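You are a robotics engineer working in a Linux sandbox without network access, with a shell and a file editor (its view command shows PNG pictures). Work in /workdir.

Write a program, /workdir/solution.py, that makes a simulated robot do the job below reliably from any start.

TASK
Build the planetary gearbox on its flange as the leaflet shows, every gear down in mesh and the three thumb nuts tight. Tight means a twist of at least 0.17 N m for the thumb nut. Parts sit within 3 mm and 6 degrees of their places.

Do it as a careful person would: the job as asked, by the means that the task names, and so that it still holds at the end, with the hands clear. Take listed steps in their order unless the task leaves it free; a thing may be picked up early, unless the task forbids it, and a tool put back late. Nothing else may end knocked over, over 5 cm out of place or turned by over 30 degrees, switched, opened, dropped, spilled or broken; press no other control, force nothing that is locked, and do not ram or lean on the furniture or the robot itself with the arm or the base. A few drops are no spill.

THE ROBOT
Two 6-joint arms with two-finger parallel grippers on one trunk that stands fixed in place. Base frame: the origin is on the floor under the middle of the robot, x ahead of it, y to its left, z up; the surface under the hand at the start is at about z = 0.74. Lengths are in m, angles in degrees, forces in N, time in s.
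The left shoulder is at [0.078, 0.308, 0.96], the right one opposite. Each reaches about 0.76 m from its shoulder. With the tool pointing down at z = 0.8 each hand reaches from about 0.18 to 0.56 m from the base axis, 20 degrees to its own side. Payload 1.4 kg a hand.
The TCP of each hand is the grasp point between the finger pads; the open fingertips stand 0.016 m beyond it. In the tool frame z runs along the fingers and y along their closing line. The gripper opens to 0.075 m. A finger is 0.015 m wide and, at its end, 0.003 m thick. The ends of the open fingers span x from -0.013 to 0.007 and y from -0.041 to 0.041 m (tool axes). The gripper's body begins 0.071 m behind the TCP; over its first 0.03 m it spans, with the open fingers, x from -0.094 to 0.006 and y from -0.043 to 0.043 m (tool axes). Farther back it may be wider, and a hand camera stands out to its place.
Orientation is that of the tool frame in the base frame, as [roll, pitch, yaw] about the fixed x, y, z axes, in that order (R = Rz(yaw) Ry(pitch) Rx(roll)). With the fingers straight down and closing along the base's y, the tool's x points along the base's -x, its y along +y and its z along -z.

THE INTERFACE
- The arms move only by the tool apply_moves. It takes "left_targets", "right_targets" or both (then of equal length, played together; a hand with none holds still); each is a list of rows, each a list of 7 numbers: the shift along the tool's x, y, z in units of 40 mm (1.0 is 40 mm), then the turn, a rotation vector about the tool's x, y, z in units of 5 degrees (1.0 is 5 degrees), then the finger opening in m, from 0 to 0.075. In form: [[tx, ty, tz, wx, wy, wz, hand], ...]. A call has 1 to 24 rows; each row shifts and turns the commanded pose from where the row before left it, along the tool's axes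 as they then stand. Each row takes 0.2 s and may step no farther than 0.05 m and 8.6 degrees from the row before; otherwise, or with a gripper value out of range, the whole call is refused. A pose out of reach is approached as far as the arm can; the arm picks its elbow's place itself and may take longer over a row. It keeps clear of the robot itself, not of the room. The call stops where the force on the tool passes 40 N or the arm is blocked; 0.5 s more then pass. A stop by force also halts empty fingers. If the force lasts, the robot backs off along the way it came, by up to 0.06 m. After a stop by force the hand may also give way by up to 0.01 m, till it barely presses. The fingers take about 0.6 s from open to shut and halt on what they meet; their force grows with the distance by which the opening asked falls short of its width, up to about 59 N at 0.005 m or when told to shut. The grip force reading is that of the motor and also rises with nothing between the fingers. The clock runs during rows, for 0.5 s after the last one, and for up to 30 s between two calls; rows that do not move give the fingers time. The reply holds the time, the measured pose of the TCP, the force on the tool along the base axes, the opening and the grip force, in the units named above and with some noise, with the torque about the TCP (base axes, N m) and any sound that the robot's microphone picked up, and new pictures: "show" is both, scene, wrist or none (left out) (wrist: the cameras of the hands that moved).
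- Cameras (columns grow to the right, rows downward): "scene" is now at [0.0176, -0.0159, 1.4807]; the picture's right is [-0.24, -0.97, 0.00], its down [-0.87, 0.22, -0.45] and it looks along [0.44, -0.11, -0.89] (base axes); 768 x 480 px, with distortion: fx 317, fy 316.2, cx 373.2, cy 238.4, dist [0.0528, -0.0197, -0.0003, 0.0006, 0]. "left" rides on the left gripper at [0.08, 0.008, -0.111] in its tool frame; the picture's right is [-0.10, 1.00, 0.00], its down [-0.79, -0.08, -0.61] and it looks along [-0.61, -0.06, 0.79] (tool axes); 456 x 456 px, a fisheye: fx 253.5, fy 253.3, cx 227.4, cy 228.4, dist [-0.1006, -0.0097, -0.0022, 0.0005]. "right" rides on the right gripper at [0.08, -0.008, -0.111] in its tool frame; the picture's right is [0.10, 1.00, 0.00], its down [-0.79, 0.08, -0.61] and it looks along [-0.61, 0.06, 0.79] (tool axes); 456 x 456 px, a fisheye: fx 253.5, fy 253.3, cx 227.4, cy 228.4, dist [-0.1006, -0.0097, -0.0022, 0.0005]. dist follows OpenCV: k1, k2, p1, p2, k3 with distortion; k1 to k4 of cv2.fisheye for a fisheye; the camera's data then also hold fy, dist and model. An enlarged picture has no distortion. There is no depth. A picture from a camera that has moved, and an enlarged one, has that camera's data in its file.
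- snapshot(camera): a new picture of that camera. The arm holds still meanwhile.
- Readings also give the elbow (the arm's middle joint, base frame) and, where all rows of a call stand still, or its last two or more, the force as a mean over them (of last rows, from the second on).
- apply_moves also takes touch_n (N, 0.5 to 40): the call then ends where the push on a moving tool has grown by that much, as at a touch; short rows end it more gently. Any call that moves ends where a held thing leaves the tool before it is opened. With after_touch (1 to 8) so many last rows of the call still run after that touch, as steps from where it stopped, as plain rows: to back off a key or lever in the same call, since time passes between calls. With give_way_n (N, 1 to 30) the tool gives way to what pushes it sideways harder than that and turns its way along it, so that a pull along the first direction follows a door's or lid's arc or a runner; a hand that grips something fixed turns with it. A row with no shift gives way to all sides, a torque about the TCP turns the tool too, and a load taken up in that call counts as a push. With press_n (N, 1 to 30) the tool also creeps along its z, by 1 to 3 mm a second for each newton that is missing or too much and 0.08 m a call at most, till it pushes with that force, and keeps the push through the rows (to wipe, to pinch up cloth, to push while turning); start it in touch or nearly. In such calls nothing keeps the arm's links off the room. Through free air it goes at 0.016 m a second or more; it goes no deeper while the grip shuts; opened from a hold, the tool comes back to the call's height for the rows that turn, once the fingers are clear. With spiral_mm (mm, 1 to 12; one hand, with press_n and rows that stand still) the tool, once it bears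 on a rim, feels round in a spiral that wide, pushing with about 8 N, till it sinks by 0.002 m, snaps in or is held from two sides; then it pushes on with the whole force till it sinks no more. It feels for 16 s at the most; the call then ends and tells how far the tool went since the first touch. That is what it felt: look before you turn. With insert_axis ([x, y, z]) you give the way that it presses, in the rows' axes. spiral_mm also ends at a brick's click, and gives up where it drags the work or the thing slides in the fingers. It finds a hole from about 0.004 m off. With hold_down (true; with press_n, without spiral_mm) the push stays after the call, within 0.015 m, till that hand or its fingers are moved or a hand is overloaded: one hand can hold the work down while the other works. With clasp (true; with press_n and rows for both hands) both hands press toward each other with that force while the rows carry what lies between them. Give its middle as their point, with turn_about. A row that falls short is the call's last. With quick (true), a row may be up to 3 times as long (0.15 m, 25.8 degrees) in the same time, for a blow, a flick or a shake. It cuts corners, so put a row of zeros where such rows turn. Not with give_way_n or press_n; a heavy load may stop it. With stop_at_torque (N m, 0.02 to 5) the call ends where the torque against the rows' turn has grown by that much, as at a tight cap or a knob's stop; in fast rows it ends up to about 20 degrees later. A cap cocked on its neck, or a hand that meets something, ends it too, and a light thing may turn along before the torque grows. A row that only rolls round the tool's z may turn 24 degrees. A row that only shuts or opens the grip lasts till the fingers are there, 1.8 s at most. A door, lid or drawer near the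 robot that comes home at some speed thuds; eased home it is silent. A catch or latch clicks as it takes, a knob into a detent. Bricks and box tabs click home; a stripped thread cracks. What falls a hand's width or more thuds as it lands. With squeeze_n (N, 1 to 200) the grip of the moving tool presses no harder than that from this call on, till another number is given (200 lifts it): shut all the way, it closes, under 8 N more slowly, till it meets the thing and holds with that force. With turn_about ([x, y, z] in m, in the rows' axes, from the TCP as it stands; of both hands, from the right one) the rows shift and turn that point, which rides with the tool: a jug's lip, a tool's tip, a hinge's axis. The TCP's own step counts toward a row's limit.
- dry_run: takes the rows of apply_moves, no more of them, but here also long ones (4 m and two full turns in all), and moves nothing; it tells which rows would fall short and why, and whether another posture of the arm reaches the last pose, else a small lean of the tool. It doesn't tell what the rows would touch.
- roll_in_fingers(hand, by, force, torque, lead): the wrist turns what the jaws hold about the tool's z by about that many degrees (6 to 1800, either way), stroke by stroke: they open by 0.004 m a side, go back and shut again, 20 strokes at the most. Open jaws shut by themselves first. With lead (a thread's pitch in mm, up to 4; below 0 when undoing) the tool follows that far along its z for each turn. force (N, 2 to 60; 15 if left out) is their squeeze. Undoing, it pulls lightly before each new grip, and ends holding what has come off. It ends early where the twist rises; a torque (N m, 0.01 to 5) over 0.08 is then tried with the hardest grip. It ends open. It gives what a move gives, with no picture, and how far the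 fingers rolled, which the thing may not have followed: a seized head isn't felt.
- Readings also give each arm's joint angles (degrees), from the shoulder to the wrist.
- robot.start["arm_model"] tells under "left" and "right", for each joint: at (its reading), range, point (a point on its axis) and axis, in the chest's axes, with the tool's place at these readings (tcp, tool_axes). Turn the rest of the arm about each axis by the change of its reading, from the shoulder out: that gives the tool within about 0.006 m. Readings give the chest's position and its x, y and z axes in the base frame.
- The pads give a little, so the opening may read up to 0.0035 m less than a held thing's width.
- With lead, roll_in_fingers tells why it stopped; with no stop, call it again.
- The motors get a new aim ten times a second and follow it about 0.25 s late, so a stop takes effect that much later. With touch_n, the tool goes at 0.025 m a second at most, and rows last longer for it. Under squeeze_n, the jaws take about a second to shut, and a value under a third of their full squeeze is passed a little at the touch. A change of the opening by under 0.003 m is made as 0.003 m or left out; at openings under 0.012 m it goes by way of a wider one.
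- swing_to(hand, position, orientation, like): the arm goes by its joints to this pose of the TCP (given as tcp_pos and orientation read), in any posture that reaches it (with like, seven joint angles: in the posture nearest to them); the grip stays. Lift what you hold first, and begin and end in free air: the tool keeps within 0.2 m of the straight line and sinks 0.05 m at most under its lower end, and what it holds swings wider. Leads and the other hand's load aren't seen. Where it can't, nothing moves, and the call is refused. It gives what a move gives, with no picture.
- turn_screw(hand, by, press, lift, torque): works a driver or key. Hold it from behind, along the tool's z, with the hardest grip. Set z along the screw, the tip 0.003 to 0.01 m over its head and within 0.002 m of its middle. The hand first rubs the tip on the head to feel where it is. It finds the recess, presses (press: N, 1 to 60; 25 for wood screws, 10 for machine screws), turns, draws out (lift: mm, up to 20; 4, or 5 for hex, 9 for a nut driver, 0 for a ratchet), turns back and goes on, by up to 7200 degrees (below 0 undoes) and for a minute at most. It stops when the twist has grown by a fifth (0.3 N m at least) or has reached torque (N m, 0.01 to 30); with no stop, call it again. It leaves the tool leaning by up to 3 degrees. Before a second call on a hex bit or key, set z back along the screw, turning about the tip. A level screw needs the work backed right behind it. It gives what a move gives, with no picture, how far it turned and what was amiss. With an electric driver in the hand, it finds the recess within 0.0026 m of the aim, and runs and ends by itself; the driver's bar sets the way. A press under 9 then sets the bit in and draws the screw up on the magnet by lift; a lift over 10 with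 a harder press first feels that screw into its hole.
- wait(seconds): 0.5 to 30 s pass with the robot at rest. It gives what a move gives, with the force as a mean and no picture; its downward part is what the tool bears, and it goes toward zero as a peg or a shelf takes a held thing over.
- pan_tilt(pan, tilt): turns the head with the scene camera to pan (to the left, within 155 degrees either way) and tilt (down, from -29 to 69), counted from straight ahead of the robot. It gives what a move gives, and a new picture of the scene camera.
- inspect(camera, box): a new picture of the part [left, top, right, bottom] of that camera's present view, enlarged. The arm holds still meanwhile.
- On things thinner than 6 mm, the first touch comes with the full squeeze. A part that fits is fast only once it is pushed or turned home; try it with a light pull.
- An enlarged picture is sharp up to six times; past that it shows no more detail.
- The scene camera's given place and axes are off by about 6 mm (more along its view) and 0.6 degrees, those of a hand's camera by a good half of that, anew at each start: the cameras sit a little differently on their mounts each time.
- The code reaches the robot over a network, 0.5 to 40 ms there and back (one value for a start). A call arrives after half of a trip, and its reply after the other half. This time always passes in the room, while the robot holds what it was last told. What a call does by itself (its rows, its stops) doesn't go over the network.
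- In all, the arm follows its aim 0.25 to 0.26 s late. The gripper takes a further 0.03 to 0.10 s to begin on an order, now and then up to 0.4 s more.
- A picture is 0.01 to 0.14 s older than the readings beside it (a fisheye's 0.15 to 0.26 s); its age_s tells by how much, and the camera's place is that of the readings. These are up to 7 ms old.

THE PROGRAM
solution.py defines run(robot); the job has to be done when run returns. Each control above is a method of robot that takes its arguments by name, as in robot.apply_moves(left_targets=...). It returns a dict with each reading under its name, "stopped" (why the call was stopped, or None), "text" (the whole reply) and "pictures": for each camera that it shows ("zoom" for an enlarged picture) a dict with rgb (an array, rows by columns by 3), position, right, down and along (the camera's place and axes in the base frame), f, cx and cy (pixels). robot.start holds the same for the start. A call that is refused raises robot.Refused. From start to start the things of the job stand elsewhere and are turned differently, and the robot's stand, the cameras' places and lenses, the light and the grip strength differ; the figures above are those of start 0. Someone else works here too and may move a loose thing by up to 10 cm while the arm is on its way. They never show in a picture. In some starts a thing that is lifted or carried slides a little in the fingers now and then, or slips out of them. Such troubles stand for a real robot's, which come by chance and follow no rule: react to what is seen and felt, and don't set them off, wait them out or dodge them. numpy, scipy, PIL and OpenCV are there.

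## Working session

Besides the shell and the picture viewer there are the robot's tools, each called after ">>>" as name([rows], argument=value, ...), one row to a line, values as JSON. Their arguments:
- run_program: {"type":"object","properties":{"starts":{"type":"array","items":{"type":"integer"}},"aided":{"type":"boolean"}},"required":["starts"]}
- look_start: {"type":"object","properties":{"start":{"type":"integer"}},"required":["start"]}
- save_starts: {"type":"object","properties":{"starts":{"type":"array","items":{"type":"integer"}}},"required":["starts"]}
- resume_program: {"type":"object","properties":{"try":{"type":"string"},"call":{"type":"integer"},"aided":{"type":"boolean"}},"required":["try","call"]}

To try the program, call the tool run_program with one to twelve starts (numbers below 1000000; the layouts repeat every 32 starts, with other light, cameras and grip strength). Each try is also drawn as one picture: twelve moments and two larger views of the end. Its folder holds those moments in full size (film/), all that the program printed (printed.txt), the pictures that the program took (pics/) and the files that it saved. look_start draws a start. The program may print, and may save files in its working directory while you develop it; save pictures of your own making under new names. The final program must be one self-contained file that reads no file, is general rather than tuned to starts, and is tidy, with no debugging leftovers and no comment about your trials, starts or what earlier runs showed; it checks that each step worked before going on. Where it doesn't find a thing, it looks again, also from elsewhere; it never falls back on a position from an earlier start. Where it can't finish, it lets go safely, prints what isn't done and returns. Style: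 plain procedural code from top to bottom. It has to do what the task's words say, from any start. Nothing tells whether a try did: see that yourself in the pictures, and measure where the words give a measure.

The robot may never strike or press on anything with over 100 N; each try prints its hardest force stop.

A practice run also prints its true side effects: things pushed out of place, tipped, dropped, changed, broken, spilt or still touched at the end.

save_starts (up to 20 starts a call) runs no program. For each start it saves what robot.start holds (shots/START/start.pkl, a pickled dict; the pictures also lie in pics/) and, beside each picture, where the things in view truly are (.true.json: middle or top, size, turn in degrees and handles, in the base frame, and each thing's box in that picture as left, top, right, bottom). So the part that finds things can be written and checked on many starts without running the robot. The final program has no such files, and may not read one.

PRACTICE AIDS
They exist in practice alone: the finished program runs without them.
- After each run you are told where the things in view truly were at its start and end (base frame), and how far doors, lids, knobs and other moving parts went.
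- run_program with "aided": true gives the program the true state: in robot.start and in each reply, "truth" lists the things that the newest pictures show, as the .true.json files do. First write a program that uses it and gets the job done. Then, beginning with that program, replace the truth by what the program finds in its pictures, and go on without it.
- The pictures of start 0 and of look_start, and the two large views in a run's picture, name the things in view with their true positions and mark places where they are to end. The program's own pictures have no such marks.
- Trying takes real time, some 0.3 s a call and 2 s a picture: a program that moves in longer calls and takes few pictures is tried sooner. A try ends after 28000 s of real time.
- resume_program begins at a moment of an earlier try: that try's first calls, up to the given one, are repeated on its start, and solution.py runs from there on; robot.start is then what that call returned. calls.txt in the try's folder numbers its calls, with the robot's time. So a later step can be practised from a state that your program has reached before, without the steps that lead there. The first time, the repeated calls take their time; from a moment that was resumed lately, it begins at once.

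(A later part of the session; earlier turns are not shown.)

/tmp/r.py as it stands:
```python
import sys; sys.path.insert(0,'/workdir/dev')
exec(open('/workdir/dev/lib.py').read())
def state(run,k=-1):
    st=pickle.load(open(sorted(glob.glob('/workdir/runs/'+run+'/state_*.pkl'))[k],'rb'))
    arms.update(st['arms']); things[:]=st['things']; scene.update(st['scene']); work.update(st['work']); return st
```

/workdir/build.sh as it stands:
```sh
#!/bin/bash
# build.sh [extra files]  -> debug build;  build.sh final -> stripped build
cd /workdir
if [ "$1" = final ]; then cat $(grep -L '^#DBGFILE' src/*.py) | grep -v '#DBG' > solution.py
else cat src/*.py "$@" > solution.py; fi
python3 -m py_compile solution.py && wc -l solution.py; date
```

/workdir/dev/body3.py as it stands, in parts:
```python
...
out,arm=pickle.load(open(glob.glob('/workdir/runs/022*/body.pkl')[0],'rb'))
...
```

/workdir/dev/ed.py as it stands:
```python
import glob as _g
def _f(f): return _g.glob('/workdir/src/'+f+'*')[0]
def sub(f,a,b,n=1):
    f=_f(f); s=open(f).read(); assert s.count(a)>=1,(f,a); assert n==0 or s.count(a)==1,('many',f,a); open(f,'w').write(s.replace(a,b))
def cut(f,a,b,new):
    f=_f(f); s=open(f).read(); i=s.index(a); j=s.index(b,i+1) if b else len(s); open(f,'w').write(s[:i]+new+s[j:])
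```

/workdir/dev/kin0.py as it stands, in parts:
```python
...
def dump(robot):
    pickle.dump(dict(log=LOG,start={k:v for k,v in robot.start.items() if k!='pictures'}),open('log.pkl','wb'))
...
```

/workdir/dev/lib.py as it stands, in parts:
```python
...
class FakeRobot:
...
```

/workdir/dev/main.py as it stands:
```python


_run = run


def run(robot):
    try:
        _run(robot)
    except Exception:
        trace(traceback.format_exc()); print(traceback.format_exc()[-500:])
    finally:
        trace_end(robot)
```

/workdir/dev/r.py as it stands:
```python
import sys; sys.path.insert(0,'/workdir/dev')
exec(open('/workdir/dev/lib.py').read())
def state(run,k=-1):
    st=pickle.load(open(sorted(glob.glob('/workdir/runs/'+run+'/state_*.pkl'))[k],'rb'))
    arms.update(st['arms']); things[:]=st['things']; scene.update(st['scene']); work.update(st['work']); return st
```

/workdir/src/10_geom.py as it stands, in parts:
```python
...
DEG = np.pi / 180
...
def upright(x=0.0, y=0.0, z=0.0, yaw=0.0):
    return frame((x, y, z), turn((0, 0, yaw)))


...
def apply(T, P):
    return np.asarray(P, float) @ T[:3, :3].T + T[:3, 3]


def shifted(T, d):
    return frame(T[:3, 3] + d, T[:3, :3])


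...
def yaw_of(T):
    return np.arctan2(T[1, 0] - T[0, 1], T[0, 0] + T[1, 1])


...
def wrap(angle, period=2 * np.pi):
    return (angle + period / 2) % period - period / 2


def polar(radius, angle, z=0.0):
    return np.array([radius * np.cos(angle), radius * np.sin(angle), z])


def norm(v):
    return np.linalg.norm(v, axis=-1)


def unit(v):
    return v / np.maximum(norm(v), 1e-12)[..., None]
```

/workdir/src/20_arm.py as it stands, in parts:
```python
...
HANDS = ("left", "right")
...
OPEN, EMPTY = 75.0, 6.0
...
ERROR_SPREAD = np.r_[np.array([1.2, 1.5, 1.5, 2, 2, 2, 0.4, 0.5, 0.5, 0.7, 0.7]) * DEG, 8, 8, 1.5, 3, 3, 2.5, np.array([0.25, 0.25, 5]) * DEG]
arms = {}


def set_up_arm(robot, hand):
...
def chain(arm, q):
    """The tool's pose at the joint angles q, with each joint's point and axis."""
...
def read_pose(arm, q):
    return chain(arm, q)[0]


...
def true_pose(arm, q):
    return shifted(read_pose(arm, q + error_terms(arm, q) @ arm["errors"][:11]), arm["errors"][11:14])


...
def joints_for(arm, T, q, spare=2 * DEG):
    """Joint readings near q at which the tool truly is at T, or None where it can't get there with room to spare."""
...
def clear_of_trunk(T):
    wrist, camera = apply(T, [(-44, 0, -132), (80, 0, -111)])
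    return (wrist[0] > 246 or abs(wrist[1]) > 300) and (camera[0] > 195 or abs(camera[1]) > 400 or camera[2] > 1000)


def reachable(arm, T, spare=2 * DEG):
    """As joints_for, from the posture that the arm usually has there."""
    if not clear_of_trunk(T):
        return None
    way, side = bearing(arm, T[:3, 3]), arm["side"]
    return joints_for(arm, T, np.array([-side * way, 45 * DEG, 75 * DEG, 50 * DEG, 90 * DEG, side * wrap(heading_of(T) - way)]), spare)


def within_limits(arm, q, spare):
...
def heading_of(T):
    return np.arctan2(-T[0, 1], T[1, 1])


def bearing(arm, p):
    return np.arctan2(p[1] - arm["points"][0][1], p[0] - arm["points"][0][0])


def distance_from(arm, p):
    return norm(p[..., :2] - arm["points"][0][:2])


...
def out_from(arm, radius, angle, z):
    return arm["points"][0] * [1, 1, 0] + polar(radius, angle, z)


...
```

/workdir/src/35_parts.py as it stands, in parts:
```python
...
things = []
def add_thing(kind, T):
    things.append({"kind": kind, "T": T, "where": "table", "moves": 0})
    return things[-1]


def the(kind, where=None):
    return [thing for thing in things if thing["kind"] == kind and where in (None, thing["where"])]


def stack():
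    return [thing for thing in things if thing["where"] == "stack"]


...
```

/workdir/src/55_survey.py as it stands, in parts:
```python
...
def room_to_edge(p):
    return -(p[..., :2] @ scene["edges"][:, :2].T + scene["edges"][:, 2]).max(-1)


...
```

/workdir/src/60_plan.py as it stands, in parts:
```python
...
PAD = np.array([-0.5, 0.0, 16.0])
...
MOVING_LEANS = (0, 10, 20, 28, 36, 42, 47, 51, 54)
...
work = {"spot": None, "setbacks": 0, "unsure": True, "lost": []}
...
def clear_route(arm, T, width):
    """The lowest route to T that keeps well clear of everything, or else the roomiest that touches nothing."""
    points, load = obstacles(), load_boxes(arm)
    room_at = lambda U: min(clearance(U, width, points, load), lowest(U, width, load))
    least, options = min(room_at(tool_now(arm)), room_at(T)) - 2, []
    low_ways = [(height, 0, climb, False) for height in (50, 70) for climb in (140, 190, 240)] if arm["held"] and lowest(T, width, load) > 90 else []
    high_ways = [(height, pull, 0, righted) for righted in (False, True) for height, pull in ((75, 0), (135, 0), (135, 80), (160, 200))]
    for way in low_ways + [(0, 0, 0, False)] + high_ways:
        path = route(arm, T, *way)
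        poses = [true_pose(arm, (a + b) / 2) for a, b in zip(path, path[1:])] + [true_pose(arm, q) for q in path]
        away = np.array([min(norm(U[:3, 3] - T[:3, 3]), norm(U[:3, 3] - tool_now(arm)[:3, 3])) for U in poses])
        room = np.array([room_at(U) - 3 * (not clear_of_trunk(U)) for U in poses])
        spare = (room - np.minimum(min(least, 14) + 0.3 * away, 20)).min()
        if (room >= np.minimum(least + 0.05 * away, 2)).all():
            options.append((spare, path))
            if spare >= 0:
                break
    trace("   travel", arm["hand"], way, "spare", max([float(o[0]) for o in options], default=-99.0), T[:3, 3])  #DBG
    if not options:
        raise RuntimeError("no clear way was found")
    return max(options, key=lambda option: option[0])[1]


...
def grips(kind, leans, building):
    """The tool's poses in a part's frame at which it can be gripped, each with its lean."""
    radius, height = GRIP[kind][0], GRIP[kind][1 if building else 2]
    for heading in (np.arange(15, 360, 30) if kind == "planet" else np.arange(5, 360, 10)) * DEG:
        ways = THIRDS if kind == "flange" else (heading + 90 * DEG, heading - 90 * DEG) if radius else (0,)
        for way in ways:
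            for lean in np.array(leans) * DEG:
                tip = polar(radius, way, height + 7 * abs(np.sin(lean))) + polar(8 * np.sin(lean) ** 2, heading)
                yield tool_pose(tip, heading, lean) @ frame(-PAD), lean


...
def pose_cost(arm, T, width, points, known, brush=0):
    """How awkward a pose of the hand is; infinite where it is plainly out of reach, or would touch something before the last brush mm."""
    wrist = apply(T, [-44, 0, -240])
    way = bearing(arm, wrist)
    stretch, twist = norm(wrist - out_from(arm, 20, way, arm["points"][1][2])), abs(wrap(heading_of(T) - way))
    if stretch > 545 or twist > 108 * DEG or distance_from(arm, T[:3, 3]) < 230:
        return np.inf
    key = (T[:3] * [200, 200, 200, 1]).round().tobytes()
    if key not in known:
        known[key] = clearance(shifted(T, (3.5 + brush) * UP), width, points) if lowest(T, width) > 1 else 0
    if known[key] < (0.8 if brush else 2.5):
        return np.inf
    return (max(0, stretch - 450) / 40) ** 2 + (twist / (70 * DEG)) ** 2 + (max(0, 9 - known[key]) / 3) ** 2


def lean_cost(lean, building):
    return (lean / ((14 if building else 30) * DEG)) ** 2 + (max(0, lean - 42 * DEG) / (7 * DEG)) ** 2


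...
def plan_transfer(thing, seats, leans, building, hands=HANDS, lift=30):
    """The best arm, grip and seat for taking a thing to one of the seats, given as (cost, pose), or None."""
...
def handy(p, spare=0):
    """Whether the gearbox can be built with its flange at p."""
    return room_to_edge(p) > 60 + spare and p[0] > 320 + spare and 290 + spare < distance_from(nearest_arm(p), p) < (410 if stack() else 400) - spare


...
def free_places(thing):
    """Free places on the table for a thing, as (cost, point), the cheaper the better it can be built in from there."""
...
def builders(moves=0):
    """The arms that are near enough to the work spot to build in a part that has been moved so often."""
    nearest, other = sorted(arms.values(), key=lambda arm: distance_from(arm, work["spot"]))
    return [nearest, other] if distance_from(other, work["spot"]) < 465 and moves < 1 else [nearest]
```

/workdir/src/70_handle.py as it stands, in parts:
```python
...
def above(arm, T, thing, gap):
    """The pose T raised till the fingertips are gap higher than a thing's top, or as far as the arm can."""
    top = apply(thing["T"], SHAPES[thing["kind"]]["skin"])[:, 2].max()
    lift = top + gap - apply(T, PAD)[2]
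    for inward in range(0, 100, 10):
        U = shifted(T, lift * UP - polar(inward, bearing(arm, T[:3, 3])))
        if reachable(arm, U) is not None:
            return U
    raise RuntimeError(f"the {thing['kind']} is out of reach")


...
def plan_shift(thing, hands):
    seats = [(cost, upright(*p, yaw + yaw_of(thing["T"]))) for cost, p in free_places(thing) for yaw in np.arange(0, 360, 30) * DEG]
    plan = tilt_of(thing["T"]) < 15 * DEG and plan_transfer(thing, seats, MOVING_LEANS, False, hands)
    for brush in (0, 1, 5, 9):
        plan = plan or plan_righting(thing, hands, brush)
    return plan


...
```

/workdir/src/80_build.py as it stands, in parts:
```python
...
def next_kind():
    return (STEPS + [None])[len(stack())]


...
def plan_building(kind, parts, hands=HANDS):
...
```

View /tmp/p.png

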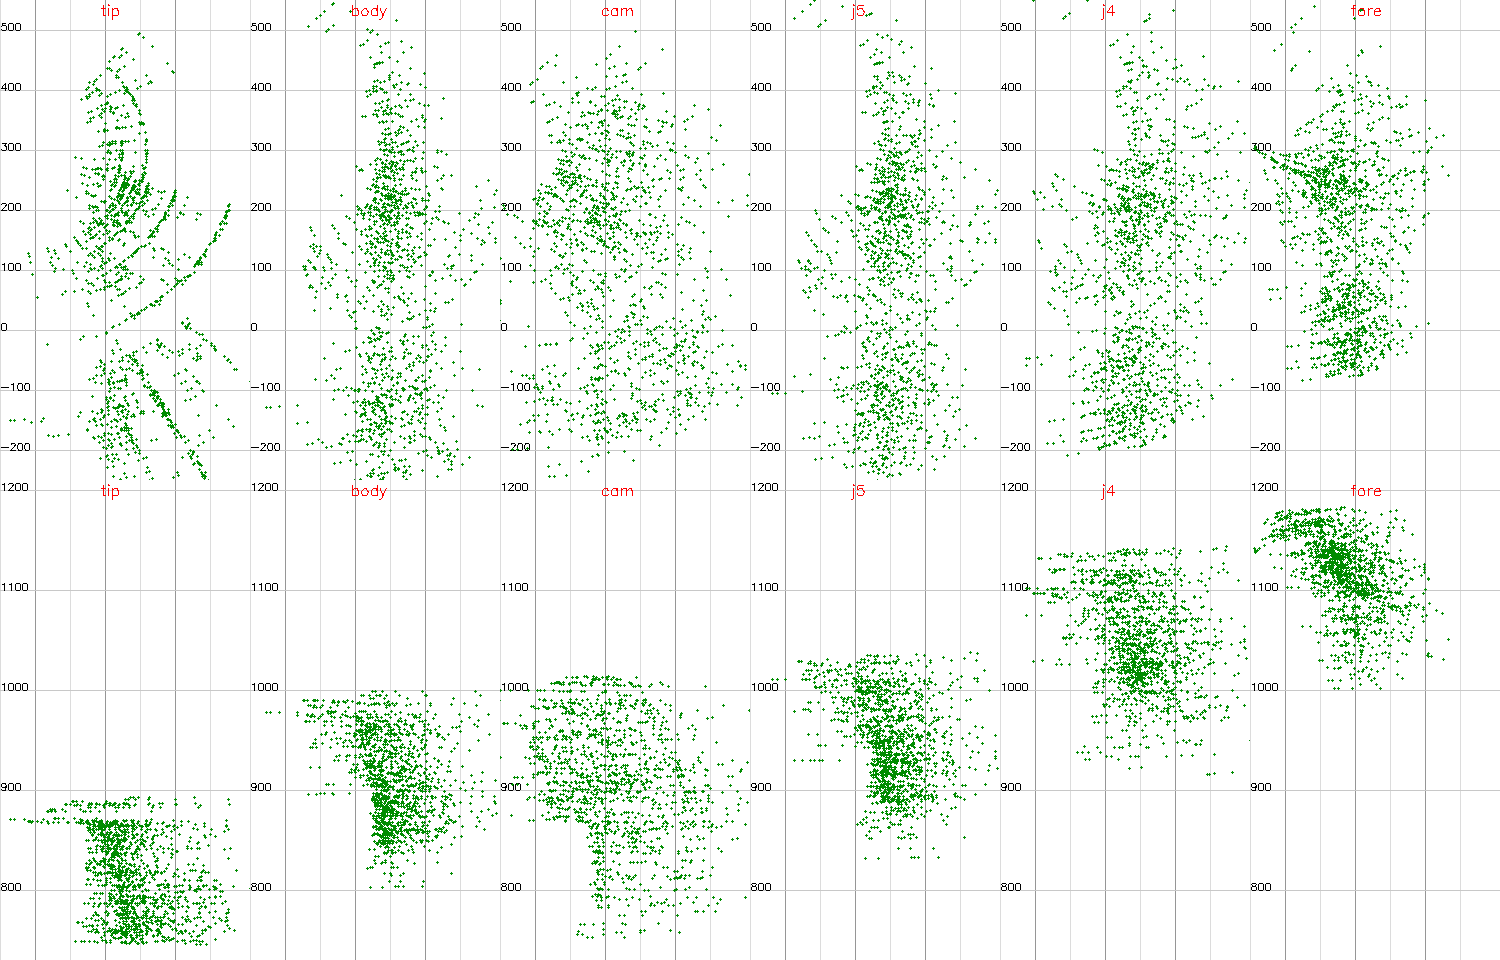

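```bash
cd /workdir && cat > dev/body5.py <<'E'
import pickle,numpy as np,collections
from scipy.optimize import least_squares
np.set_printoptions(precision=0,suppress=True,linewidth=200)
S=pickle.load(open('/tmp/S.pkl','rb'))
R=np.array([s[1] for s in S]); p=np.array([s[2] for s in S]); P=np.array([s[3] for s in S]); bad=np.array([s[4] for s in S]); short=np.array([s[5] for s in S]); g=np.array([s[0] for s in S]); Q=np.array([s[6] for s in S])
nrm=lambda v:np.linalg.norm(v,axis=-1)
def seg(X,a,b):
    d=b-a; t=np.clip(((X-a)*d).sum(-1)/(d*d).sum(-1),0,1); return nrm(X-a-t[...,None]*d)
def box(X,x0,y0,z0):
    d=np.stack([X[:,0]-x0,np.abs(X[:,1])-y0,X[:,2]-z0],1); return nrm(d.clip(0))+d.max(1).clip(None,0)
names=[]
def gaps(x):
    pts=[('tip',[0,s*x[0],10.],x[1]) for s in (1,-1)]+[('cam',[x[2],s*x[3],x[4]],x[5]) for s in (1,-1)]+[('body',[x[6],s*x[7],x[8]],x[9]) for s in (1,-1)]+[('wr',[-44,0,x[10]],x[11])]
    G=[]; names.clear()
    for n,v,r in pts:
        X=p+R@np.array(v)
        G.append(box(X,150,x[12],x[13])-r); names.append(n+'-box')
        G.append(seg(X,np.array([60,300,800.]),np.array([60,300,x[14]]))-r-x[15]); names.append(n+'-shoulder')
        G.append(seg(X,np.array([60,-300,800.]),np.array([60,-300,x[14]]))-r-x[15]); names.append(n+'-other')
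        G.append(seg(X,P[:,1],P[:,2])-r-x[16]); names.append(n+'-upper')
    for t in (0,.25,.5,.75,1):
        X=P[:,2]*t+P[:,3]*(1-t); G.append(nrm(X[:,:2]-[x[17],0])-x[18]); names.append('mast')
    return np.array(G)
x0=np.array([30,25,85,15,-115,30,-44,20,-90,60,-150,70,450,830,980,40,30,0,100.])
def res(x,s):
    m=gaps(x).min(0); return np.r_[np.sqrt(np.logaddexp(0,np.where(bad,m,-m)/s)+1e-9),0.01*(x-x0)]
x=x0.copy()
for s in (8,4,2):
    r=least_squares(res,x,args=(s,),diff_step=None,x_scale=10,max_nfev=60); x=r.x
    m=gaps(x).min(0); print(s,r.cost,x,'wrong',((m<0)!=bad).sum(),'of',len(bad))
G=gaps(x); m=G.min(0)
print(collections.Counter(names[k] for k in G.argmin(0)[bad]))
print('bad with margin',np.sort(m[bad])[-35:]); print('good with margin',np.sort(m[~bad])[:25])
for k in np.flatnonzero(bad&(m>8)): print(g[k],short[k],m[k].round(),names[G[:,k].argmin()],p[k],p[k]+R[k]@[-44,0,-132],p[k]+R[k]@[80,0,-111],Q[k]*57.3)
pickle.dump(x,open('/tmp/x.pkl','wb'))
E
time python3 dev/body5.py | head -50
python3 - <<'E'
exec(open('/workdir/dev/r.py').read())
state('034_start22',-1)
a=arms['left']; q=np.array([66.62,69.01,35.72,64.73,50.62,-73.78])*DEG
for T in (read_pose(a,q),true_pose(a,q)): print(apply(T,[(0,20,10),(0,-20,10),(-44,0,-90),(-44,0,-132),(80,0,-111)]).round().tolist())
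print(a['errors'][:11]/DEG,a['errors'][11:14])
E
```

```text
8 396.1054529107569 [  42.   17.   89.    2. -122.   20.  -38.    7.  -74.   78. -150.   61.  427.  851.  981.   41.   36.   -9.   91.] wrong 336 of 2600
4 358.456100206087 [  42.   18.   87.    1. -122.   23.  -36.   10.  -72.   75. -213.   60.  425.  851. 1032.   32.   37.   -9.   91.] wrong 313 of 2600
2 428.59893936982485 [  42.   18.   85.   -0. -122.   25.  -36.   10.  -71.   74. -194.   61.  424.  851. 1020.   33.   37.   -9.   91.] wrong 313 of 2600
Counter({'body-box': 551, 'tip-box': 410, 'cam-box': 152, 'cam-upper': 26, 'body-upper': 6, 'mast': 6, 'body-other': 4, 'cam-shoulder': 4, 'wr-other': 2})
bad with margin [ 6.  6.  6.  6.  6.  6.  6.  6.  6.  6.  7.  7.  7.  7.  7.  7.  8.  8.  8.  8.  8.  9.  9.  9.  9. 10. 11. 12. 12. 13. 13. 13. 14. 15. 16.]
good with margin [-25. -23. -22. -18. -17. -16. -16. -16. -14. -13. -13. -12. -12. -10.  -9.  -9.  -9.  -9.  -9.  -8.  -8.  -8.  -8.  -8.  -8.]
cross 0.006 13.0 body-box [ 269. -116.  791.] [ 239. -148.  923.] [323. -57. 902.] [ 68.  57.  64.  59.  90. -65.]
cross 0.004 9.0 body-box [ 207. -150.  845.] [ 176. -121.  978.] [112. -61. 888.] [ 76.  31. 100.  17. 109.  28.]
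cross 0.006 12.0 body-box [271. -29. 794.] [233. -52. 926.] [339.  13. 905.] [ 64.  37.  99.  44.  90. -85.]
cross 0.006 9.0 cam-box [288. -44. 790.] [270. -58. 927.] [ 190. -118.  851.] [ 62.  43.  89.  53. 118. 100.]
cross 0.006 13.0 body-box [ 264. -138.  764.] [ 243. -153.  901.] [342. -85. 863.] [ 67.  60.  64.  55.  82. -78.]
near 0.004 8.0 body-box [255. 240. 784.] [239. 199. 916.] [286. 314. 895.] [ 29.   6. 149.  24.  90. -83.]
near 0.004 8.0 cam-upper [220. 314. 828.] [260. 334. 960.] [148. 279. 939.] [-10.  -4. 145.  38.  90.  16.]
near 0.006 14.0 body-box [276. 138. 775.] [234.  86. 897.] [313. 184. 898.] [ 52.  23. 132.  27. 100. -77.]
cross 0.009 11.0 body-box [261. -24. 782.] [242. -41. 919.] [334.  36. 881.] [ 61.  36. 102.  40.  82. -79.]
cross 0.01 9.0 body-box [ 260. -187.  770.] [ 240. -202.  907.] [ 336. -131.  869.] [ 70.  77.  29.  72.  82. -74.]
cross 0.01 9.0 body-box [251. -42. 779.] [247. -46. 918.] [319.  42. 863.] [ 60.  37. 103.  35.  75. -68.]
cross 0.004 15.0 body-box [256. -39. 779.] [252. -43. 918.] [322.  46. 863.] [ 59.  37. 103.  35.  75. -68.]
old 0.007 10.0 body-box [263. 203. 776.] [238. 167. 908.] [308. 270. 887.] [ 37.  11. 146.  23.  90. -87.]
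old 0.007 8.0 body-box [253. 195. 802.] [235. 154. 934.] [285. 268. 913.] [ 40.   6. 142.  31.  90. -74.]
old 0.005 13.0 body-box [261. 169. 803.] [239. 131. 935.] [301. 239. 914.] [ 43.  10. 138.  32.  90. -76.]
old 0.026 12.0 body-box [270. -98. 767.] [ 236. -127.  899.] [331. -46. 878.] [ 68.  53.  75.  51.  90. -72.]
old 0.011 16.0 body-box [ 274. -107.  767.] [ 241. -135.  899.] [335. -55. 878.] [ 67.  55.  70.  53.  90. -72.]
[[217.0, -252.0, 815.0], [194.0, -220.0, 815.0], [231.0, -218.0, 920.0], [253.0, -202.0, 951.0], [319.0, -155.0, 855.0]]
[[237.0, -236.0, 804.0], [213.0, -203.0, 806.0], [253.0, -208.0, 910.0], [276.0, -194.0, 943.0], [338.0, -140.0, 848.0]]
[-0.21 -0.81  0.05  3.12  0.33  0.3   0.38  0.53  0.7   1.4   1.8 ] [23.06  0.14 -2.28]
real	0m14.777s
user	0m18.847s
sys	0m0.194s
```

```bash
cd /workdir && grep -n "clear_of_trunk\|MOVING_LEANS\|BUILDING_LEANS\|< 230\|230" src/*.py | cut -c1-220; cat src/87_hunt.py; grep -n "def look_from" -A22 src/50_look.py src/55_survey.py
```

```text
src/20_arm.py:89:def clear_of_trunk(T):
src/20_arm.py:96:    if not clear_of_trunk(T):
src/60_plan.py:14:BUILDING_LEANS = (0, 8, 16)
src/60_plan.py:15:MOVING_LEANS = (0, 10, 20, 28, 36, 42, 47, 51, 54)
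src/60_plan.py:95:        room = np.array([room_at(U) - 3 * (not clear_of_trunk(U)) for U in poses])
src/60_plan.py:125:            drawn_in = tool_pose(out_from(arm, 230, bearing(arm, tool_now(arm)[:3, 3]), 990), heading_of(tool_now(arm)))
src/60_plan.py:171:    if stretch > 545 or twist > 108 * DEG or distance_from(arm, T[:3, 3]) < 230:
src/70_handle.py:251:    plan = tilt_of(thing["T"]) < 15 * DEG and plan_transfer(thing, seats, MOVING_LEANS, False, hands)
src/70_handle.py:285:        for G, lean in grips("flange", MOVING_LEANS, False):
src/70_handle.py:334:        if not clear_of_trunk(shifted(read_pose(arm, aim), [10, 0, 0])):
src/80_build.py:193:        leans = BUILDING_LEANS if stands(thing) else (-16, -8) + BUILDING_LEANS


# ---------------------------------------------------------------- looking for parts that have dropped or been moved

def look_from(arm, p, heading, lean, height, back):
    """Takes the hand to a pose so far back from p, or as near to that as it can. Returns whether there was one."""
    way = bearing(arm, p)
    for inward in sorted(range(-100, 300, 20), key=abs):
        spot = p - polar(back, way + heading * DEG) - polar(inward, way)
        T = tool_pose((spot[0], spot[1], height), way + heading * DEG, lean * DEG)
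        q = reachable(arm, T)
        if q is not None and q[2] > 36 * DEG and clearance(T, OPEN, obstacles()) > 30:
            travel(arm, T, OPEN)
            return True
    return False


def known_bodies(view, p, local):
    """The shapes of the known things round p, with their poses as a view shows them."""
    bodies = []
    for thing in things:
        if thing["kind"] != "leaflet" and norm((thing["T"][:3, 3] - p)[:2]) < 170:
            T = local @ thing["T"]
            if thing["where"] != "stack" and thing["kind"] != "flange":
                fit, support, _ = search([view], group_of(thing), spun(T, 10 * DEG, 5 * DEG), disc_of_shifts(9, 2), 2, allowed(5, 3, 1, 8), tries=2)
                T = fit if support > LEAST_SUPPORT else T
            bodies.append((SHAPES[thing["kind"]], T))
    return bodies


def without(view, bodies):
    """The view with the edges that the bodies explain left out of its edge maps."""
    unexplained = np.ones((8,) + view["image"].shape[:2], np.uint8)
    for s, T in bodies:
        pixels, normals = pixels_and_normals(view, T, *visible_edges(view, [(s, np.eye(4))], T, [body for body in bodies if body[1] is not T]))
        for near in (-1, 0, 1):
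            unexplained[((direction_of(normals) + near) % 8, *np.round(pixels).astype(int).T[::-1])] = 0
    return dict({key: value for key, value in view.items() if isinstance(key, str)},
                unexplained=[cv2.erode(layer, np.ones((5, 5))) for layer in unexplained])


def could_lie(kind, T, floor, bodies):
    """Whether a part at T would be over the table, neither sunk into anything nor afloat, and not one of the bodies itself."""
    skin = apply(T, SHAPES[kind]["skin"])
    points, middle = np.vstack([skin, apply(T, SHAPES[kind]["points"])]), apply(T, UP * HEIGHT[kind] / 2)
    sunk = sum(inside(s, apply(inverse(U), points), 2).sum() + inside(SHAPES[kind], apply(inverse(T) @ U, s["points"]), 2).sum()
               for s, U in bodies) / len(points)
    borne = skin[:, 2].min() < floor + 9 or any(inside(s, apply(inverse(U), points), -7).any() for s, U in bodies)
    apart = [middle - apply(U, UP * HEIGHT[kind] / 2) for s, U in bodies if s["kind"] == kind]
    twin = any(norm(d[:2]) < 0.9 * SIZE[kind] and abs(d[2]) < 0.7 * HEIGHT[kind] for d in apart)
    return skin[:, 2].min() > floor - 9 and sunk < 0.03 and borne and not twin and room_to_edge(middle) > 5 and not on_leaflet(middle)


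def height_under(P, bodies, reach):
    """How high the highest broad piece of the bodies is within reach of each of the points P, counted from these."""
    heights = np.zeros(len(P))
    for s, T in bodies:
        for x, y, bore, radius, _, high in s["tubes"] + [(0, 0, 0, 44, 0, 15)] * (s["kind"] == "cover"):
            top = apply(T, (x, y, high))
            away = norm((P - top)[:, :2])
            heights = np.maximum(heights, (top[2] - P[:, 2]) * (away < radius + reach) * (away >= bore - reach) * (radius > 5))
    return heights


def resting_places(kind, p, radius, step, top, bodies):
    """The shifts from p to where a part may have come to rest. A large one may hang on the studs, up to the height top."""
    shifts = disc_of_shifts(radius, step)
    low, high = (height_under(p + shifts, bodies, reach) for reach in (0, 0.8 * SIZE[kind]))
    layers = [low, (low + high) / 2, high] if SIZE[kind] < 25 else [np.minimum(z, 5 * high) for z in np.linspace(0, top, 7)]
    shifts = np.unique(np.vstack([shifts + np.outer(np.round(z / 4) * 4, UP) for z in layers]), axis=0)
    return shifts[room_to_edge(p + shifts) > 8]


def share_shown(view, kind, T, bodies):
    """How much of a part at T would be in the picture and not hidden."""
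    group = [(SHAPES[kind], np.eye(4))]
    free = len(visible_edges(view, group, T, bodies)[0]) / max(1, len(visible_edges(dict(view, blockers=[]), group, T)[0]))
    return free * in_picture(view, project(view, apply(T, SHAPES[kind]["skin"]))).mean()


def fit_anyhow(view, kind, p, radius, top, bodies):
    """Finds a part in any pose within radius of p, on the table or on other things."""
    group, step, best = [(SHAPES[kind], np.eye(4))], max(2.5, SIZE[kind] / 14), (None, 0)
    shifts = resting_places(kind, p, radius, step, top, bodies)
    if SIZE[kind] < 25:
        shifts = shifts[seen(view, p + shifts + 0.8 * HEIGHT[kind] * UP, bodies)]
    if len(shifts) == 0:
        return best
    view = without(view, bodies)
    for tilts, tries in (([0], 6), (np.arange(1, 5 if kind == "planet" else 9) * 22.5, 20 if SIZE[kind] > 25 else 40)):
        fits, tried = candidates([view], group, lying_poses(kind, p, tilts, 22.5), shifts, step, allowed(10, 80, 15, 15), bodies, tries), []
        for T, _, _ in sorted(fits, key=lambda fit: -fit[1]):
            waist = apply(T, WAIST[kind] * UP)
            fresh = not any(norm(waist - other) < 5 and abs(axis @ T[:3, 2]) > 0.96 for other, axis in tried)
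            if len(tried) < 6 and fresh and share_shown(view, kind, T, bodies) > 0.35:
                tried.append((waist, T[:3, 2]))
                T, support = fit_closely(view, kind, T, 4, bodies)
                if share_shown(view, kind, T, bodies) > 0.4 and could_lie(kind, T, p[2], bodies):
                    best = max(best, (T, support - 0.07 * tilt_of(T) / np.pi - 0.05 * false_leads(kind, T)), key=lambda fit: fit[1])
        if best[1] > LEAST_SUPPORT + 0.2:
            break
    return best


def fit_at_seats(view, kind, local, bodies):
    """Finds the next part to be built in on its seat, or on its way down to it."""
    seats, depth = seats_for(kind)
    homes = {S[:2, 3].round().tobytes(): S for S in seats}.values()
    shifts = disc_of_shifts(2.5, 1.2, np.arange(-6, depth + 4, 1.5))
    group, turning = [(SHAPES[kind], np.eye(4))], PERIOD.get(kind, 0) / 2 * DEG * (SIZE[kind] < 40)
    fits = [search([view], group, spun(local @ S, turning, 4 * DEG), shifts, 1.2, allowed(2, 5, 4, 3), bodies) for S in homes]
    return max(fits, key=lambda fit: fit[1])[:2]


def note_found(arm, kind, T, local):
    """Measures a part that was just found, and notes whether it is at home, on the table or on something else."""
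    thing = add_thing(kind, T)
    thing["where"] = "work"
    try:
        thing["T"] = T = inverse(local) @ find_loose(arm, thing)
    except RuntimeError:
        return work["lost"].pop()
    seat = nearest_seat(kind, T)[0] if kind == next_kind() else frame()
    if norm((T - seat)[:2, 3]) < 5 and T[2, 3] - seat[2, 3] < 5 and tilt_of(T) < 7 * DEG:
        note_built(thing, shifted(seat, min(0, T[2, 3] - seat[2, 3]) * (kind == "nut") * UP))
    elif apply(T, SHAPES[kind]["skin"])[:, 2].min() < TABLE + 7 and norm((middle_of(thing) - middle_of(the("flange")[0]))[:2]) > 55 + SIZE[kind]:
        thing["T"], thing["where"] = level(T) if tilt_of(T) < 6 * DEG else T, "table"
    trace("FOUND", kind, thing["where"], T[:3, 3], "tilt", tilt_of(T) / DEG)  #DBG


def hunt(kind, p, radius, sides):
    """Looks with a hand's camera, from so many sides, for a missing part within radius of p."""
    arm = nearest_arm(p)
    flange, p = the("flange")[0], np.r_[p[:2], TABLE]
    by_work = norm((flange["T"][:3, 3] - p)[:2]) < radius + 70
    top = 20 if not by_work else STUD_TOP if SIZE[kind] > 25 else max([20] + [thing["T"][2, 3] + HEIGHT[thing["kind"]] - TABLE for thing in stack()])
    far = np.clip((distance_from(arm, p) - 470) / 220, 0, 1)
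    # The first searches take only what is plain to see.
    enough = LEAST_SUPPORT + 0.05 + (0.14 if kind == "nut" else 0.06) * (work["setbacks"] < 3)
    for heading, lean, back in ((0, 0, -40), (50, 15, 10), (-50, 25, 40))[:sides]:
        heading = heading * (1 - far / 2) + 10 * (whim() - whim())
        if missing(kind) and look_from(arm, p, heading, max(lean, 40 * far), 900 - 45 * far * (not by_work), back):
            local = see_work(arm)[1] if by_work else np.eye(4)
            view = look(arm, p + top / 2 * UP, radius + SIZE[kind])
            bodies = known_bodies(view, p, local)
            T, support = fit_at_seats(view, kind, local, bodies) if by_work and kind == next_kind() else (None, 0)
            if support < LEAST_SUPPORT + 0.1:
                T, support = fit_anyhow(view, kind, apply(local, p), radius, top, bodies)
            trace("HUNT", kind, p[:2], "top", top, "sup", support, *([] if T is None else [T[:3, 3], "tilt", tilt_of(T) / DEG]))  #DBG
            LOG.append(dict(kind="hunt", n=view["number"], pose=view["pose"], what=kind, p=p, radius=radius, top=top, bodies=[(s["kind"], U) for s, U in bodies], blockers=[(None, view["blockers"][0][1])], T=T, support=support))  #DBG
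            if support > enough:
                note_found(arm, kind, T, local)


def find_again(robot):
    """After a setback, finds the parts again: round where one was lost, with the head's camera, then wherever that shows a likely patch."""
    lost, work["lost"] = work["lost"], []
    for thing in lost:
        hunt(thing["kind"], middle_of(thing), 65, 1 if thing["where"] == "table" else 2)
    survey(robot)
    for arm in arms.values():
        if not arm["calibrated"]:
            calibrate(arm)
    for kind in GRIP:
        for p in scene["spots"].get(kind, [])[:4]:
            hunt(kind, p, 30, 1 + (work["setbacks"] > 1))
        for p in [middle_of(thing) for thing in lost if thing["kind"] == kind] + [middle_of(the("flange")[0])] if missing(kind) else ():
            hunt(kind, p, 80, 3)
```

```bash
cd /workdir && python3 - <<'E'
exec(open('/workdir/dev/ed.py').read())
sub('20','''def clear_of_trunk(T):
    wrist, camera = apply(T, [(-44, 0, -132), (80, 0, -111)])
    return (wrist[0] > 246 or abs(wrist[1]) > 300) and (camera[0] > 195 or abs(camera[1]) > 400 or camera[2] > 1000)
''','''def room_to_trunk(arm, q):
    """How much nearer to its trunk and upper arm the robot would let the hand come. It goes by the joints' readings q."""
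    T, points, _ = chain(arm, q)
    balls, upper_arm = apply(T, HAND_BALLS[:, :3]), unit(points[2] - points[1])
    to_trunk = norm((np.abs(balls) - TRUNK_CORNER).clip(0))
    to_arm = norm(np.cross(balls - points[1], upper_arm)) - 37
    return (np.minimum(to_trunk, to_arm) - HAND_BALLS[:, 3]).min()
''')
sub('20','''    if not clear_of_trunk(T):
        return None
    way, side = bearing(arm, T[:3, 3]), arm["side"]
    return joints_for(arm, T, np.array([-side * way, 45 * DEG, 75 * DEG, 50 * DEG, 90 * DEG, side * wrap(heading_of(T) - way)]), spare)
''','''    way, side = bearing(arm, T[:3, 3]), arm["side"]
    q = joints_for(arm, T, np.array([-side * way, 45 * DEG, 75 * DEG, 50 * DEG, 90 * DEG, side * wrap(heading_of(T) - way)]), spare)
    return q if q is not None and room_to_trunk(arm, q) > BERTH else None
''')
sub('20','''arms = {}
''','''# Balls round the fingertips, the camera, the gripper's body and the wrist: their middles in the tool's frame and their radii.
HAND_BALLS = np.array([(0, 42, 10, 18), (0, -42, 10, 18), (85, 0, -122, 25), (-36, 10, -71, 74), (-36, -10, -71, 74), (-44, 0, -194, 61)], float)
TRUNK_CORNER, BERTH = np.array([150.0, 425.0, 851.0]), 14.0
arms = {}
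''')
sub('60','''        poses = [true_pose(arm, (a + b) / 2) for a, b in zip(path, path[1:])] + [true_pose(arm, q) for q in path]
''','''        marks = [(a + b) / 2 for a, b in zip(path, path[1:])] + path
        poses = [true_pose(arm, q) for q in marks]
''')
sub('60','''room_at(U) - 3 * (not clear_of_trunk(U)) for U in poses])''','''room_at(U) - 3 * (room_to_trunk(arm, q) < BERTH) for U, q in zip(poses, marks)])''')
sub('70','''if not clear_of_trunk(shifted(read_pose(arm, aim), [10, 0, 0])):''','''if room_to_trunk(arm, aim) < BERTH / 2:''')
E
cat > dev/body7.py <<'E'
__name__='x'
exec(open('/workdir/dev/body3.py').read())
m=np.array([(room_to_trunk(a,q),'body' in t) for g,a,T,q,t in D if q is not None and ('body' in t or 'every' in t)])
print('bad',np.sort(m[m[:,1]>0,0])[-25:]); print('good',np.percentile(m[m[:,1]==0,0],[0,1,5,25,50]))
for f in sorted(glob.glob('/workdir/runs/03[124]*/log.pkl')):
    d=pickle.load(open(f,'rb')); arms.clear()
    for h in HANDS: set_up_arm(FakeRobot(d['start']),h)
    r=[(room_to_trunk(arms[e['hand']],q),e['t'],e['hand'],k==len(e['path'])-1) for e in d['log'] if e.get('kind')=='move' for k,q in enumerate(e['path']) if k%3==0 or k==len(e['path'])-1]
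    low=[x for x in r if x[0]<14]
    print(f.split('/')[-2],len(r),len(low),[(int(a),int(b),c[0],e) for a,b,c,e in sorted(low)[:4]])
E
python3 dev/body7.py
```

```text
bad [ 7.45  7.62  7.64  7.91  7.93  8.24  8.39  8.71  9.34  9.38  9.49  9.59  9.77  9.82  9.83 11.07 11.74 12.13 12.87 12.96 13.55 13.97 14.77 14.99 17.64]
good [-49.24 -17.47  -5.03   4.36  14.69]
031_start160 4384 2 [(8, 239, 'r', True), (11, 239, 'r', False)]
031_start161 4128 0 []
031_start162 2815 0 []
031_start163 3334 0 []
031_start165 3345 0 []
031_start167 3616 0 []
031_start169 3876 7 [(3, 810, 'r', False), (3, 810, 'r', True), (4, 813, 'r', False), (8, 810, 'r', False)]
031_start170 3871 4 [(8, 288, 'r', True), (10, 288, 'r', False), (12, 287, 'r', True), (13, 287, 'r', False)]
031_start173 4005 0 []
031_start174 3314 0 []
031_start177 3750 1 [(13, 202, 'r', True)]
031_start181 4181 0 []
032_start194 3554 0 []
032_start196 3250 0 []
032_start198 3331 0 []
032_start200 3233 0 []
032_start203 3407 0 []
032_start204 3216 12 [(10, 1109, 'r', True), (10, 1110, 'r', False), (10, 1110, 'r', True), (11, 1118, 'r', False)]
032_start207 3520 0 []
032_start208 3505 2 [(13, 1259, 'r', False), (13, 1259, 'r', True)]
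032_start210 3640 1 [(13, 208, 'r', True)]
032_start211 3689 0 []
032_start212 3359 0 []
032_start213 1230 0 []
034_start22 3526 56 [(-12, 900, 'l', False), (-11, 906, 'l', False), (-5, 891, 'l', False), (-5, 891, 'l', True)]
```

```bash
cd /workdir && python3 - <<'E'
exec(open('/workdir/dev/ed.py').read())
sub('60','''    stretch, twist = norm(wrist - out_from(arm, 20, way, arm["points"][1][2])), abs(wrap(heading_of(T) - way))
    if stretch > 545 or twist > 108 * DEG or distance_from(arm, T[:3, 3]) < 230:
''','''    stretch, twist = norm(wrist - out_from(arm, 20, way, arm["points"][1][2])), abs(wrap(heading_of(T) - way))
    cramp = max(0, 235 - distance_from(arm, T[:3, 3]))
    if stretch > 545 or twist > 108 * DEG or cramp > 115:
''')
sub('60','''    return (max(0, stretch - 450) / 40) ** 2 + (twist''','''    return (max(0, stretch - 450) / 40) ** 2 + (cramp / 40) ** 2 + (twist''')
sub('60','''(max(0, lean - 42 * DEG) / (7 * DEG)) ** 2
''','''(max(0, lean - 42 * DEG) / (7 * DEG)) ** 2 + 2 * (lean < 0 and not building)
''')
sub('60','''polar(8 * np.sin(lean) ** 2, heading)''','''polar(8 * np.sin(lean) * abs(np.sin(lean)), heading)''')
sub('70','''plan_transfer(thing, seats, MOVING_LEANS, False, hands)''','''plan_transfer(thing, seats, (-28, -20, -10) + MOVING_LEANS, False, hands)''')
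E
cat > dev/t_near.py <<'E'
exec(open('/workdir/dev/r.py').read())
import time
st=state(sys.argv[1],3); keep=[t for t in things if t['kind'] in ('flange','leaflet')]
print('edge',[x for x in range(120,300,5) if room_to_edge(np.array([x,-300,740.]))>0][0], work['spot'],[a['errors'][11:14] for a in arms.values()])
side=int(sys.argv[2])
for kind in sys.argv[3:]:
    print(kind)
    for x in (260,230,210,190):
        row=[]
        for y in (60,140,220,300,380,460):
            things[:]=keep; t=add_thing(kind,upright(x,side*y,740,0.3)); t0=time.time()
            seats=[(cost,upright(*p,yaw+yaw_of(t["T"]))) for cost,p in free_places(t) for yaw in np.arange(0,360,30)*DEG]
            pl=plan_transfer(t,seats,(-28,-20,-10)+MOVING_LEANS,False,HANDS)
            if pl:
                a,G,S=pl; T=t['T']@G
                ok=[]
                for gap in (35,12):
                    try: U=above(a,T,t,gap); ok.append(int(norm((U-T)[:2,3])))
                    except RuntimeError: ok.append('X')
                row.append('%s l%3d tw%4d %s %4.1fs'%(a['hand'][0],np.arctan2(-G[2,0],-G[2,2])/DEG,wrap(heading_of(T)-bearing(a,T[:3,3]))/DEG,''.join(map(str,ok)),time.time()-t0))
            else: row.append('%-16s %4.1fs'%('  -',time.time()-t0))
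        print(x,' | '.join(row))
E
python3 dev/t_near.py 034_start22 -1 planet nut ring & python3 dev/t_near.py 034_start22 1 planet cover blue > /tmp/o2; wait; cat /tmp/o2
```

```text
edge 195 [365.86 -61.97 740.  ] [array([19.44, -1.81, -1.09]), array([ 8.58, -0.13, -0.36])]
planet
260 r l 10 tw  42 00  0.7s | r l 10 tw  23 00  0.6s | r l  0 tw  10 00  0.6s | r l  0 tw -27 00  0.7s | r l  0 tw  -6 00  0.6s | r l  0 tw  10 00  0.6s
230 r l-20 tw-111 00  1.1s | r l-10 tw -40 00  0.8s | r l-10 tw   6 00  0.8s | r l-10 tw -27 00  0.9s | r l-10 tw  -2 00  0.7s | r l  0 tw -14 00  0.7s
210   -               1.2s | r l-10 tw -44 00  0.8s | r l-10 tw -25 00  0.9s | r l-20 tw   2 00  0.8s | r l-10 tw  29 00  0.7s | r l-10 tw  18 00  0.7s
190   -               0.9s |   -               1.0s |   -               1.2s |   -               0.9s |   -               0.8s | r l-10 tw  22 00  0.7s
nut
260 r l  0 tw  32 00  0.8s | r l 10 tw  23 00  0.9s | r l  0 tw  20 00  0.8s | r l  0 tw -27 00  0.8s | r l  0 tw  -6 00  0.7s | r l  0 tw   0 00  0.7s
230 r l-10 tw  -2 00  1.2s | r l-10 tw -40 00  1.4s | r l-10 tw  -2 00  1.3s | r l-10 tw   2 00  1.1s | r l-10 tw  -2 00  0.9s | r l  0 tw -14 00  0.7s
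210   -               1.9s | r l-10 tw -24 00  1.2s | r l-10 tw  -5 00  1.6s | r l-10 tw -17 X0  1.3s | r l-10 tw  10 00  1.0s | r l-10 tw   0 00  1.0s
190   -               1.8s |   -               3.1s |   -               2.3s |   -               2.0s |   -               1.7s | r l-10 tw  -6 00  0.9s
ring
260 r l 10 tw   0 00  1.0s | r l 10 tw  12 00  0.9s | r l 10 tw  29 00  0.9s | r l 10 tw -46 00  0.8s | r l 10 tw -25 00  0.7s | r l 10 tw  -7 00  0.7s
230 r l 20 tw  24 00  1.0s | r l 10 tw  18 00  0.9s | r l 10 tw  54 00  0.8s | r l 10 tw  59 00  0.7s | r l 10 tw  63 00  0.7s | r l 10 tw -60 00  0.8s
210 r l  0 tw  21 00  1.2s | r l  0 tw  15 00  1.1s | r l  0 tw -70 00  1.0s | r l  0 tw  59 00  0.9s | r l  0 tw  57 00  0.9s | r l 10 tw -57 00  0.7s
190   -               1.9s |   -               2.0s |   -               1.8s |   -               1.3s |   -               1.2s | r l  0 tw -62 00  0.8s
edge 195 [365.86 -61.97 740.  ] [array([19.44, -1.81, -1.09]), array([ 8.58, -0.13, -0.36])]
planet
260 l l  0 tw  -7 00  0.6s | l l  0 tw -19 00  0.6s | l l 10 tw -36 00  0.6s | l l  0 tw  62 00  0.6s | l l 10 tw  40 00  0.6s | l l 10 tw  23 00  0.6s
230 l l-20 tw  26 00  0.8s | l l-20 tw  15 00  0.9s | l l-20 tw  -2 00  0.8s | l l-20 tw -27 00  0.7s | l l-20 tw   6 00  0.7s | l l  0 tw -41 00  0.6s
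210 l l-20 tw  59 00  0.8s | l l-20 tw  48 00  0.9s | l l-20 tw  29 00  0.8s | l l-20 tw   2 00  0.8s | l l-20 tw -25 00  0.7s | l l  0 tw -44 00  0.6s
190   -               1.0s |   -               1.0s |   -               1.0s |   -               0.8s |   -               0.8s | l l-20 tw  11 00  0.7s
cover
260 l l  0 tw   2 00  0.9s | l l  0 tw  -9 00  0.6s | l l  0 tw  -6 00  0.5s | l l  0 tw -17 00  0.5s | l l  0 tw   0 00  0.5s | l l  0 tw   3 00  0.8s
230 r l  0 tw -22 00  0.7s | r l  0 tw -56 00  1.0s | l l-10 tw   7 00  0.9s | l l-10 tw  -7 00  0.8s | l l-10 tw  -2 00  0.8s | l l  0 tw  18 00  0.5s
210 l l-10 tw  49 00  1.3s | l l-10 tw  38 00  1.1s | l l-10 tw  20 00  1.0s | l l-20 tw  -7 00  1.0s | l l-10 tw  -5 00  0.7s | l l  0 tw  25 00  0.6s
190   -               1.9s |   -               2.0s |   -               2.4s |   -               1.5s |   -               1.4s | l l-10 tw   1 00  0.7s
blue
260 l l  0 tw   2 00  0.6s | l l  0 tw   0 00  0.6s | l l  0 tw   4 00  0.6s | l l  0 tw  -7 00  0.6s | l l  0 tw   0 00  0.6s | l l  0 tw   3 00  0.6s
230 l l  0 tw  56 00  0.7s | l l  0 tw  65 00  0.7s | l l-10 tw -12 00  1.0s | l l-10 tw  -7 00  0.9s | l l  0 tw -63 00  0.6s | l l  0 tw   8 00  0.6s
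210 l l-10 tw  49 00  1.1s | l l-10 tw  38 00  1.0s | l l-10 tw  20 00  1.1s | l l-20 tw   2 00  1.2s | l l-10 tw  -5 00  0.8s | l l  0 tw  25 00  0.6s
190   -               2.1s |   -               1.9s |   -               2.4s |   -               1.6s |   -               1.5s | l l-10 tw   1 00  0.8s
```

```bash
cd /workdir && python3 - <<'E'
exec(open('/workdir/dev/ed.py').read())
sub('70','''    lift = top + gap - apply(T, PAD)[2]
    for inward in range(0, 100, 10):''','''    lift = top + gap - apply(T, PAD)[2]
    for inward in [*range(0, 100, 10), -15, -30]:''')
E
cat > dev/t_plan2.py <<'E'
exec(open('/workdir/dev/r.py').read())
import time
for run in sys.argv[1:]:
    fs=sorted(glob.glob('/workdir/runs/'+run+'/state_*.pkl')); out=[]
    for k in range(0,len(fs),2):
        state(run,k)
        if work['spot'] is None or not handy(the('flange')[0]['T'][:3,3]) or not next_kind(): continue
        kind=next_kind(); parts=sorted(the(kind,'table'),key=lambda thing: min(distance_from(arm, thing["T"][:3, 3]) for arm in builders()))
        pl=plan_building(kind,parts)
        if pl:
            t,a,G,S=pl; out.append('%s:%s%d'%(kind,a['hand'][0],distance_from(a,t['T'][:3,3])))
            U=above(a,t['T']@G,t,35); clear_route(a,U,OPEN)
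        else:
            pl=plan_shift(parts[0],HANDS); a,G,S=pl; out.append('shift-%s:%s%d l%d'%(kind,a['hand'][0],distance_from(a,parts[0]['T'][:3,3]),np.arctan2(-G[2,0],-G[2,2])/DEG))
            U=above(a,parts[0]['T']@G,parts[0],35); clear_route(a,U,OPEN)
    print(run,out)
E
python3 dev/t_plan2.py 034_start22 032_start204 032_start210 2>&1 | tail; python3 - <<'E'
exec(open('/workdir/dev/r.py').read())
fs=sorted(glob.glob('/workdir/runs/034_start22/state_*.pkl'))
for k in range(len(fs)):
    state('034_start22',k)
    if len(stack())==9:
        parts=sorted(the('planet','table'),key=lambda thing: min(distance_from(arm, thing["T"][:3, 3]) for arm in builders()))
        pl=plan_building('planet',parts); print(k,[p['T'][:2,3] for p in parts], pl and (pl[0]['T'][:2,3],pl[1]['hand'],np.arctan2(-pl[2][2,0],-pl[2][2,2])/DEG))
        pl=plan_shift(parts[0],HANDS); a,G,S=pl; print(a['hand'],np.arctan2(-G[2,0],-G[2,2])/DEG,S[:2,3])
E
./build.sh dev/main.py
```

```text
034_start22 ['bush:l355', 'ring:r389', 'planet:r464', 'planet:l491', 'ring:l499', 'shift-planet:r185 l-10', 'shift-planet:r571 l28', 'red:r247', 'nut:l507', 'nut:r471']
032_start204 ['bush:l495', 'ring:l485', 'planet:l238', 'orange:r362', 'planet:r263', 'shift-planet:l580 l36', 'red:l352', 'nut:r279', 'shift-nut:l617 l36']
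032_start210 ['shift-bush:l442 l42', 'shift-blue:l514 l20', 'ring:r539', 'planet:r369', 'orange:r427', 'planet:r452', 'shift-planet:l350 l0', 'red:r431', 'nut:r371', 'nut:r426', 'nut:r530', 'shift-nut:r292 l-50']
12 [array([ 231.6 , -230.43]), array([ 626.72, -373.19])] None
right -10.0 [ 344. -208.]
13 [array([ 346.05, -207.42]), array([ 626.72, -373.19])] (array([ 346.05, -207.42]), 'right', np.float64(8.0))
right -0.0 [ 344. -208.]
2618 solution.py
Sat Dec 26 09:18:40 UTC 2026
```

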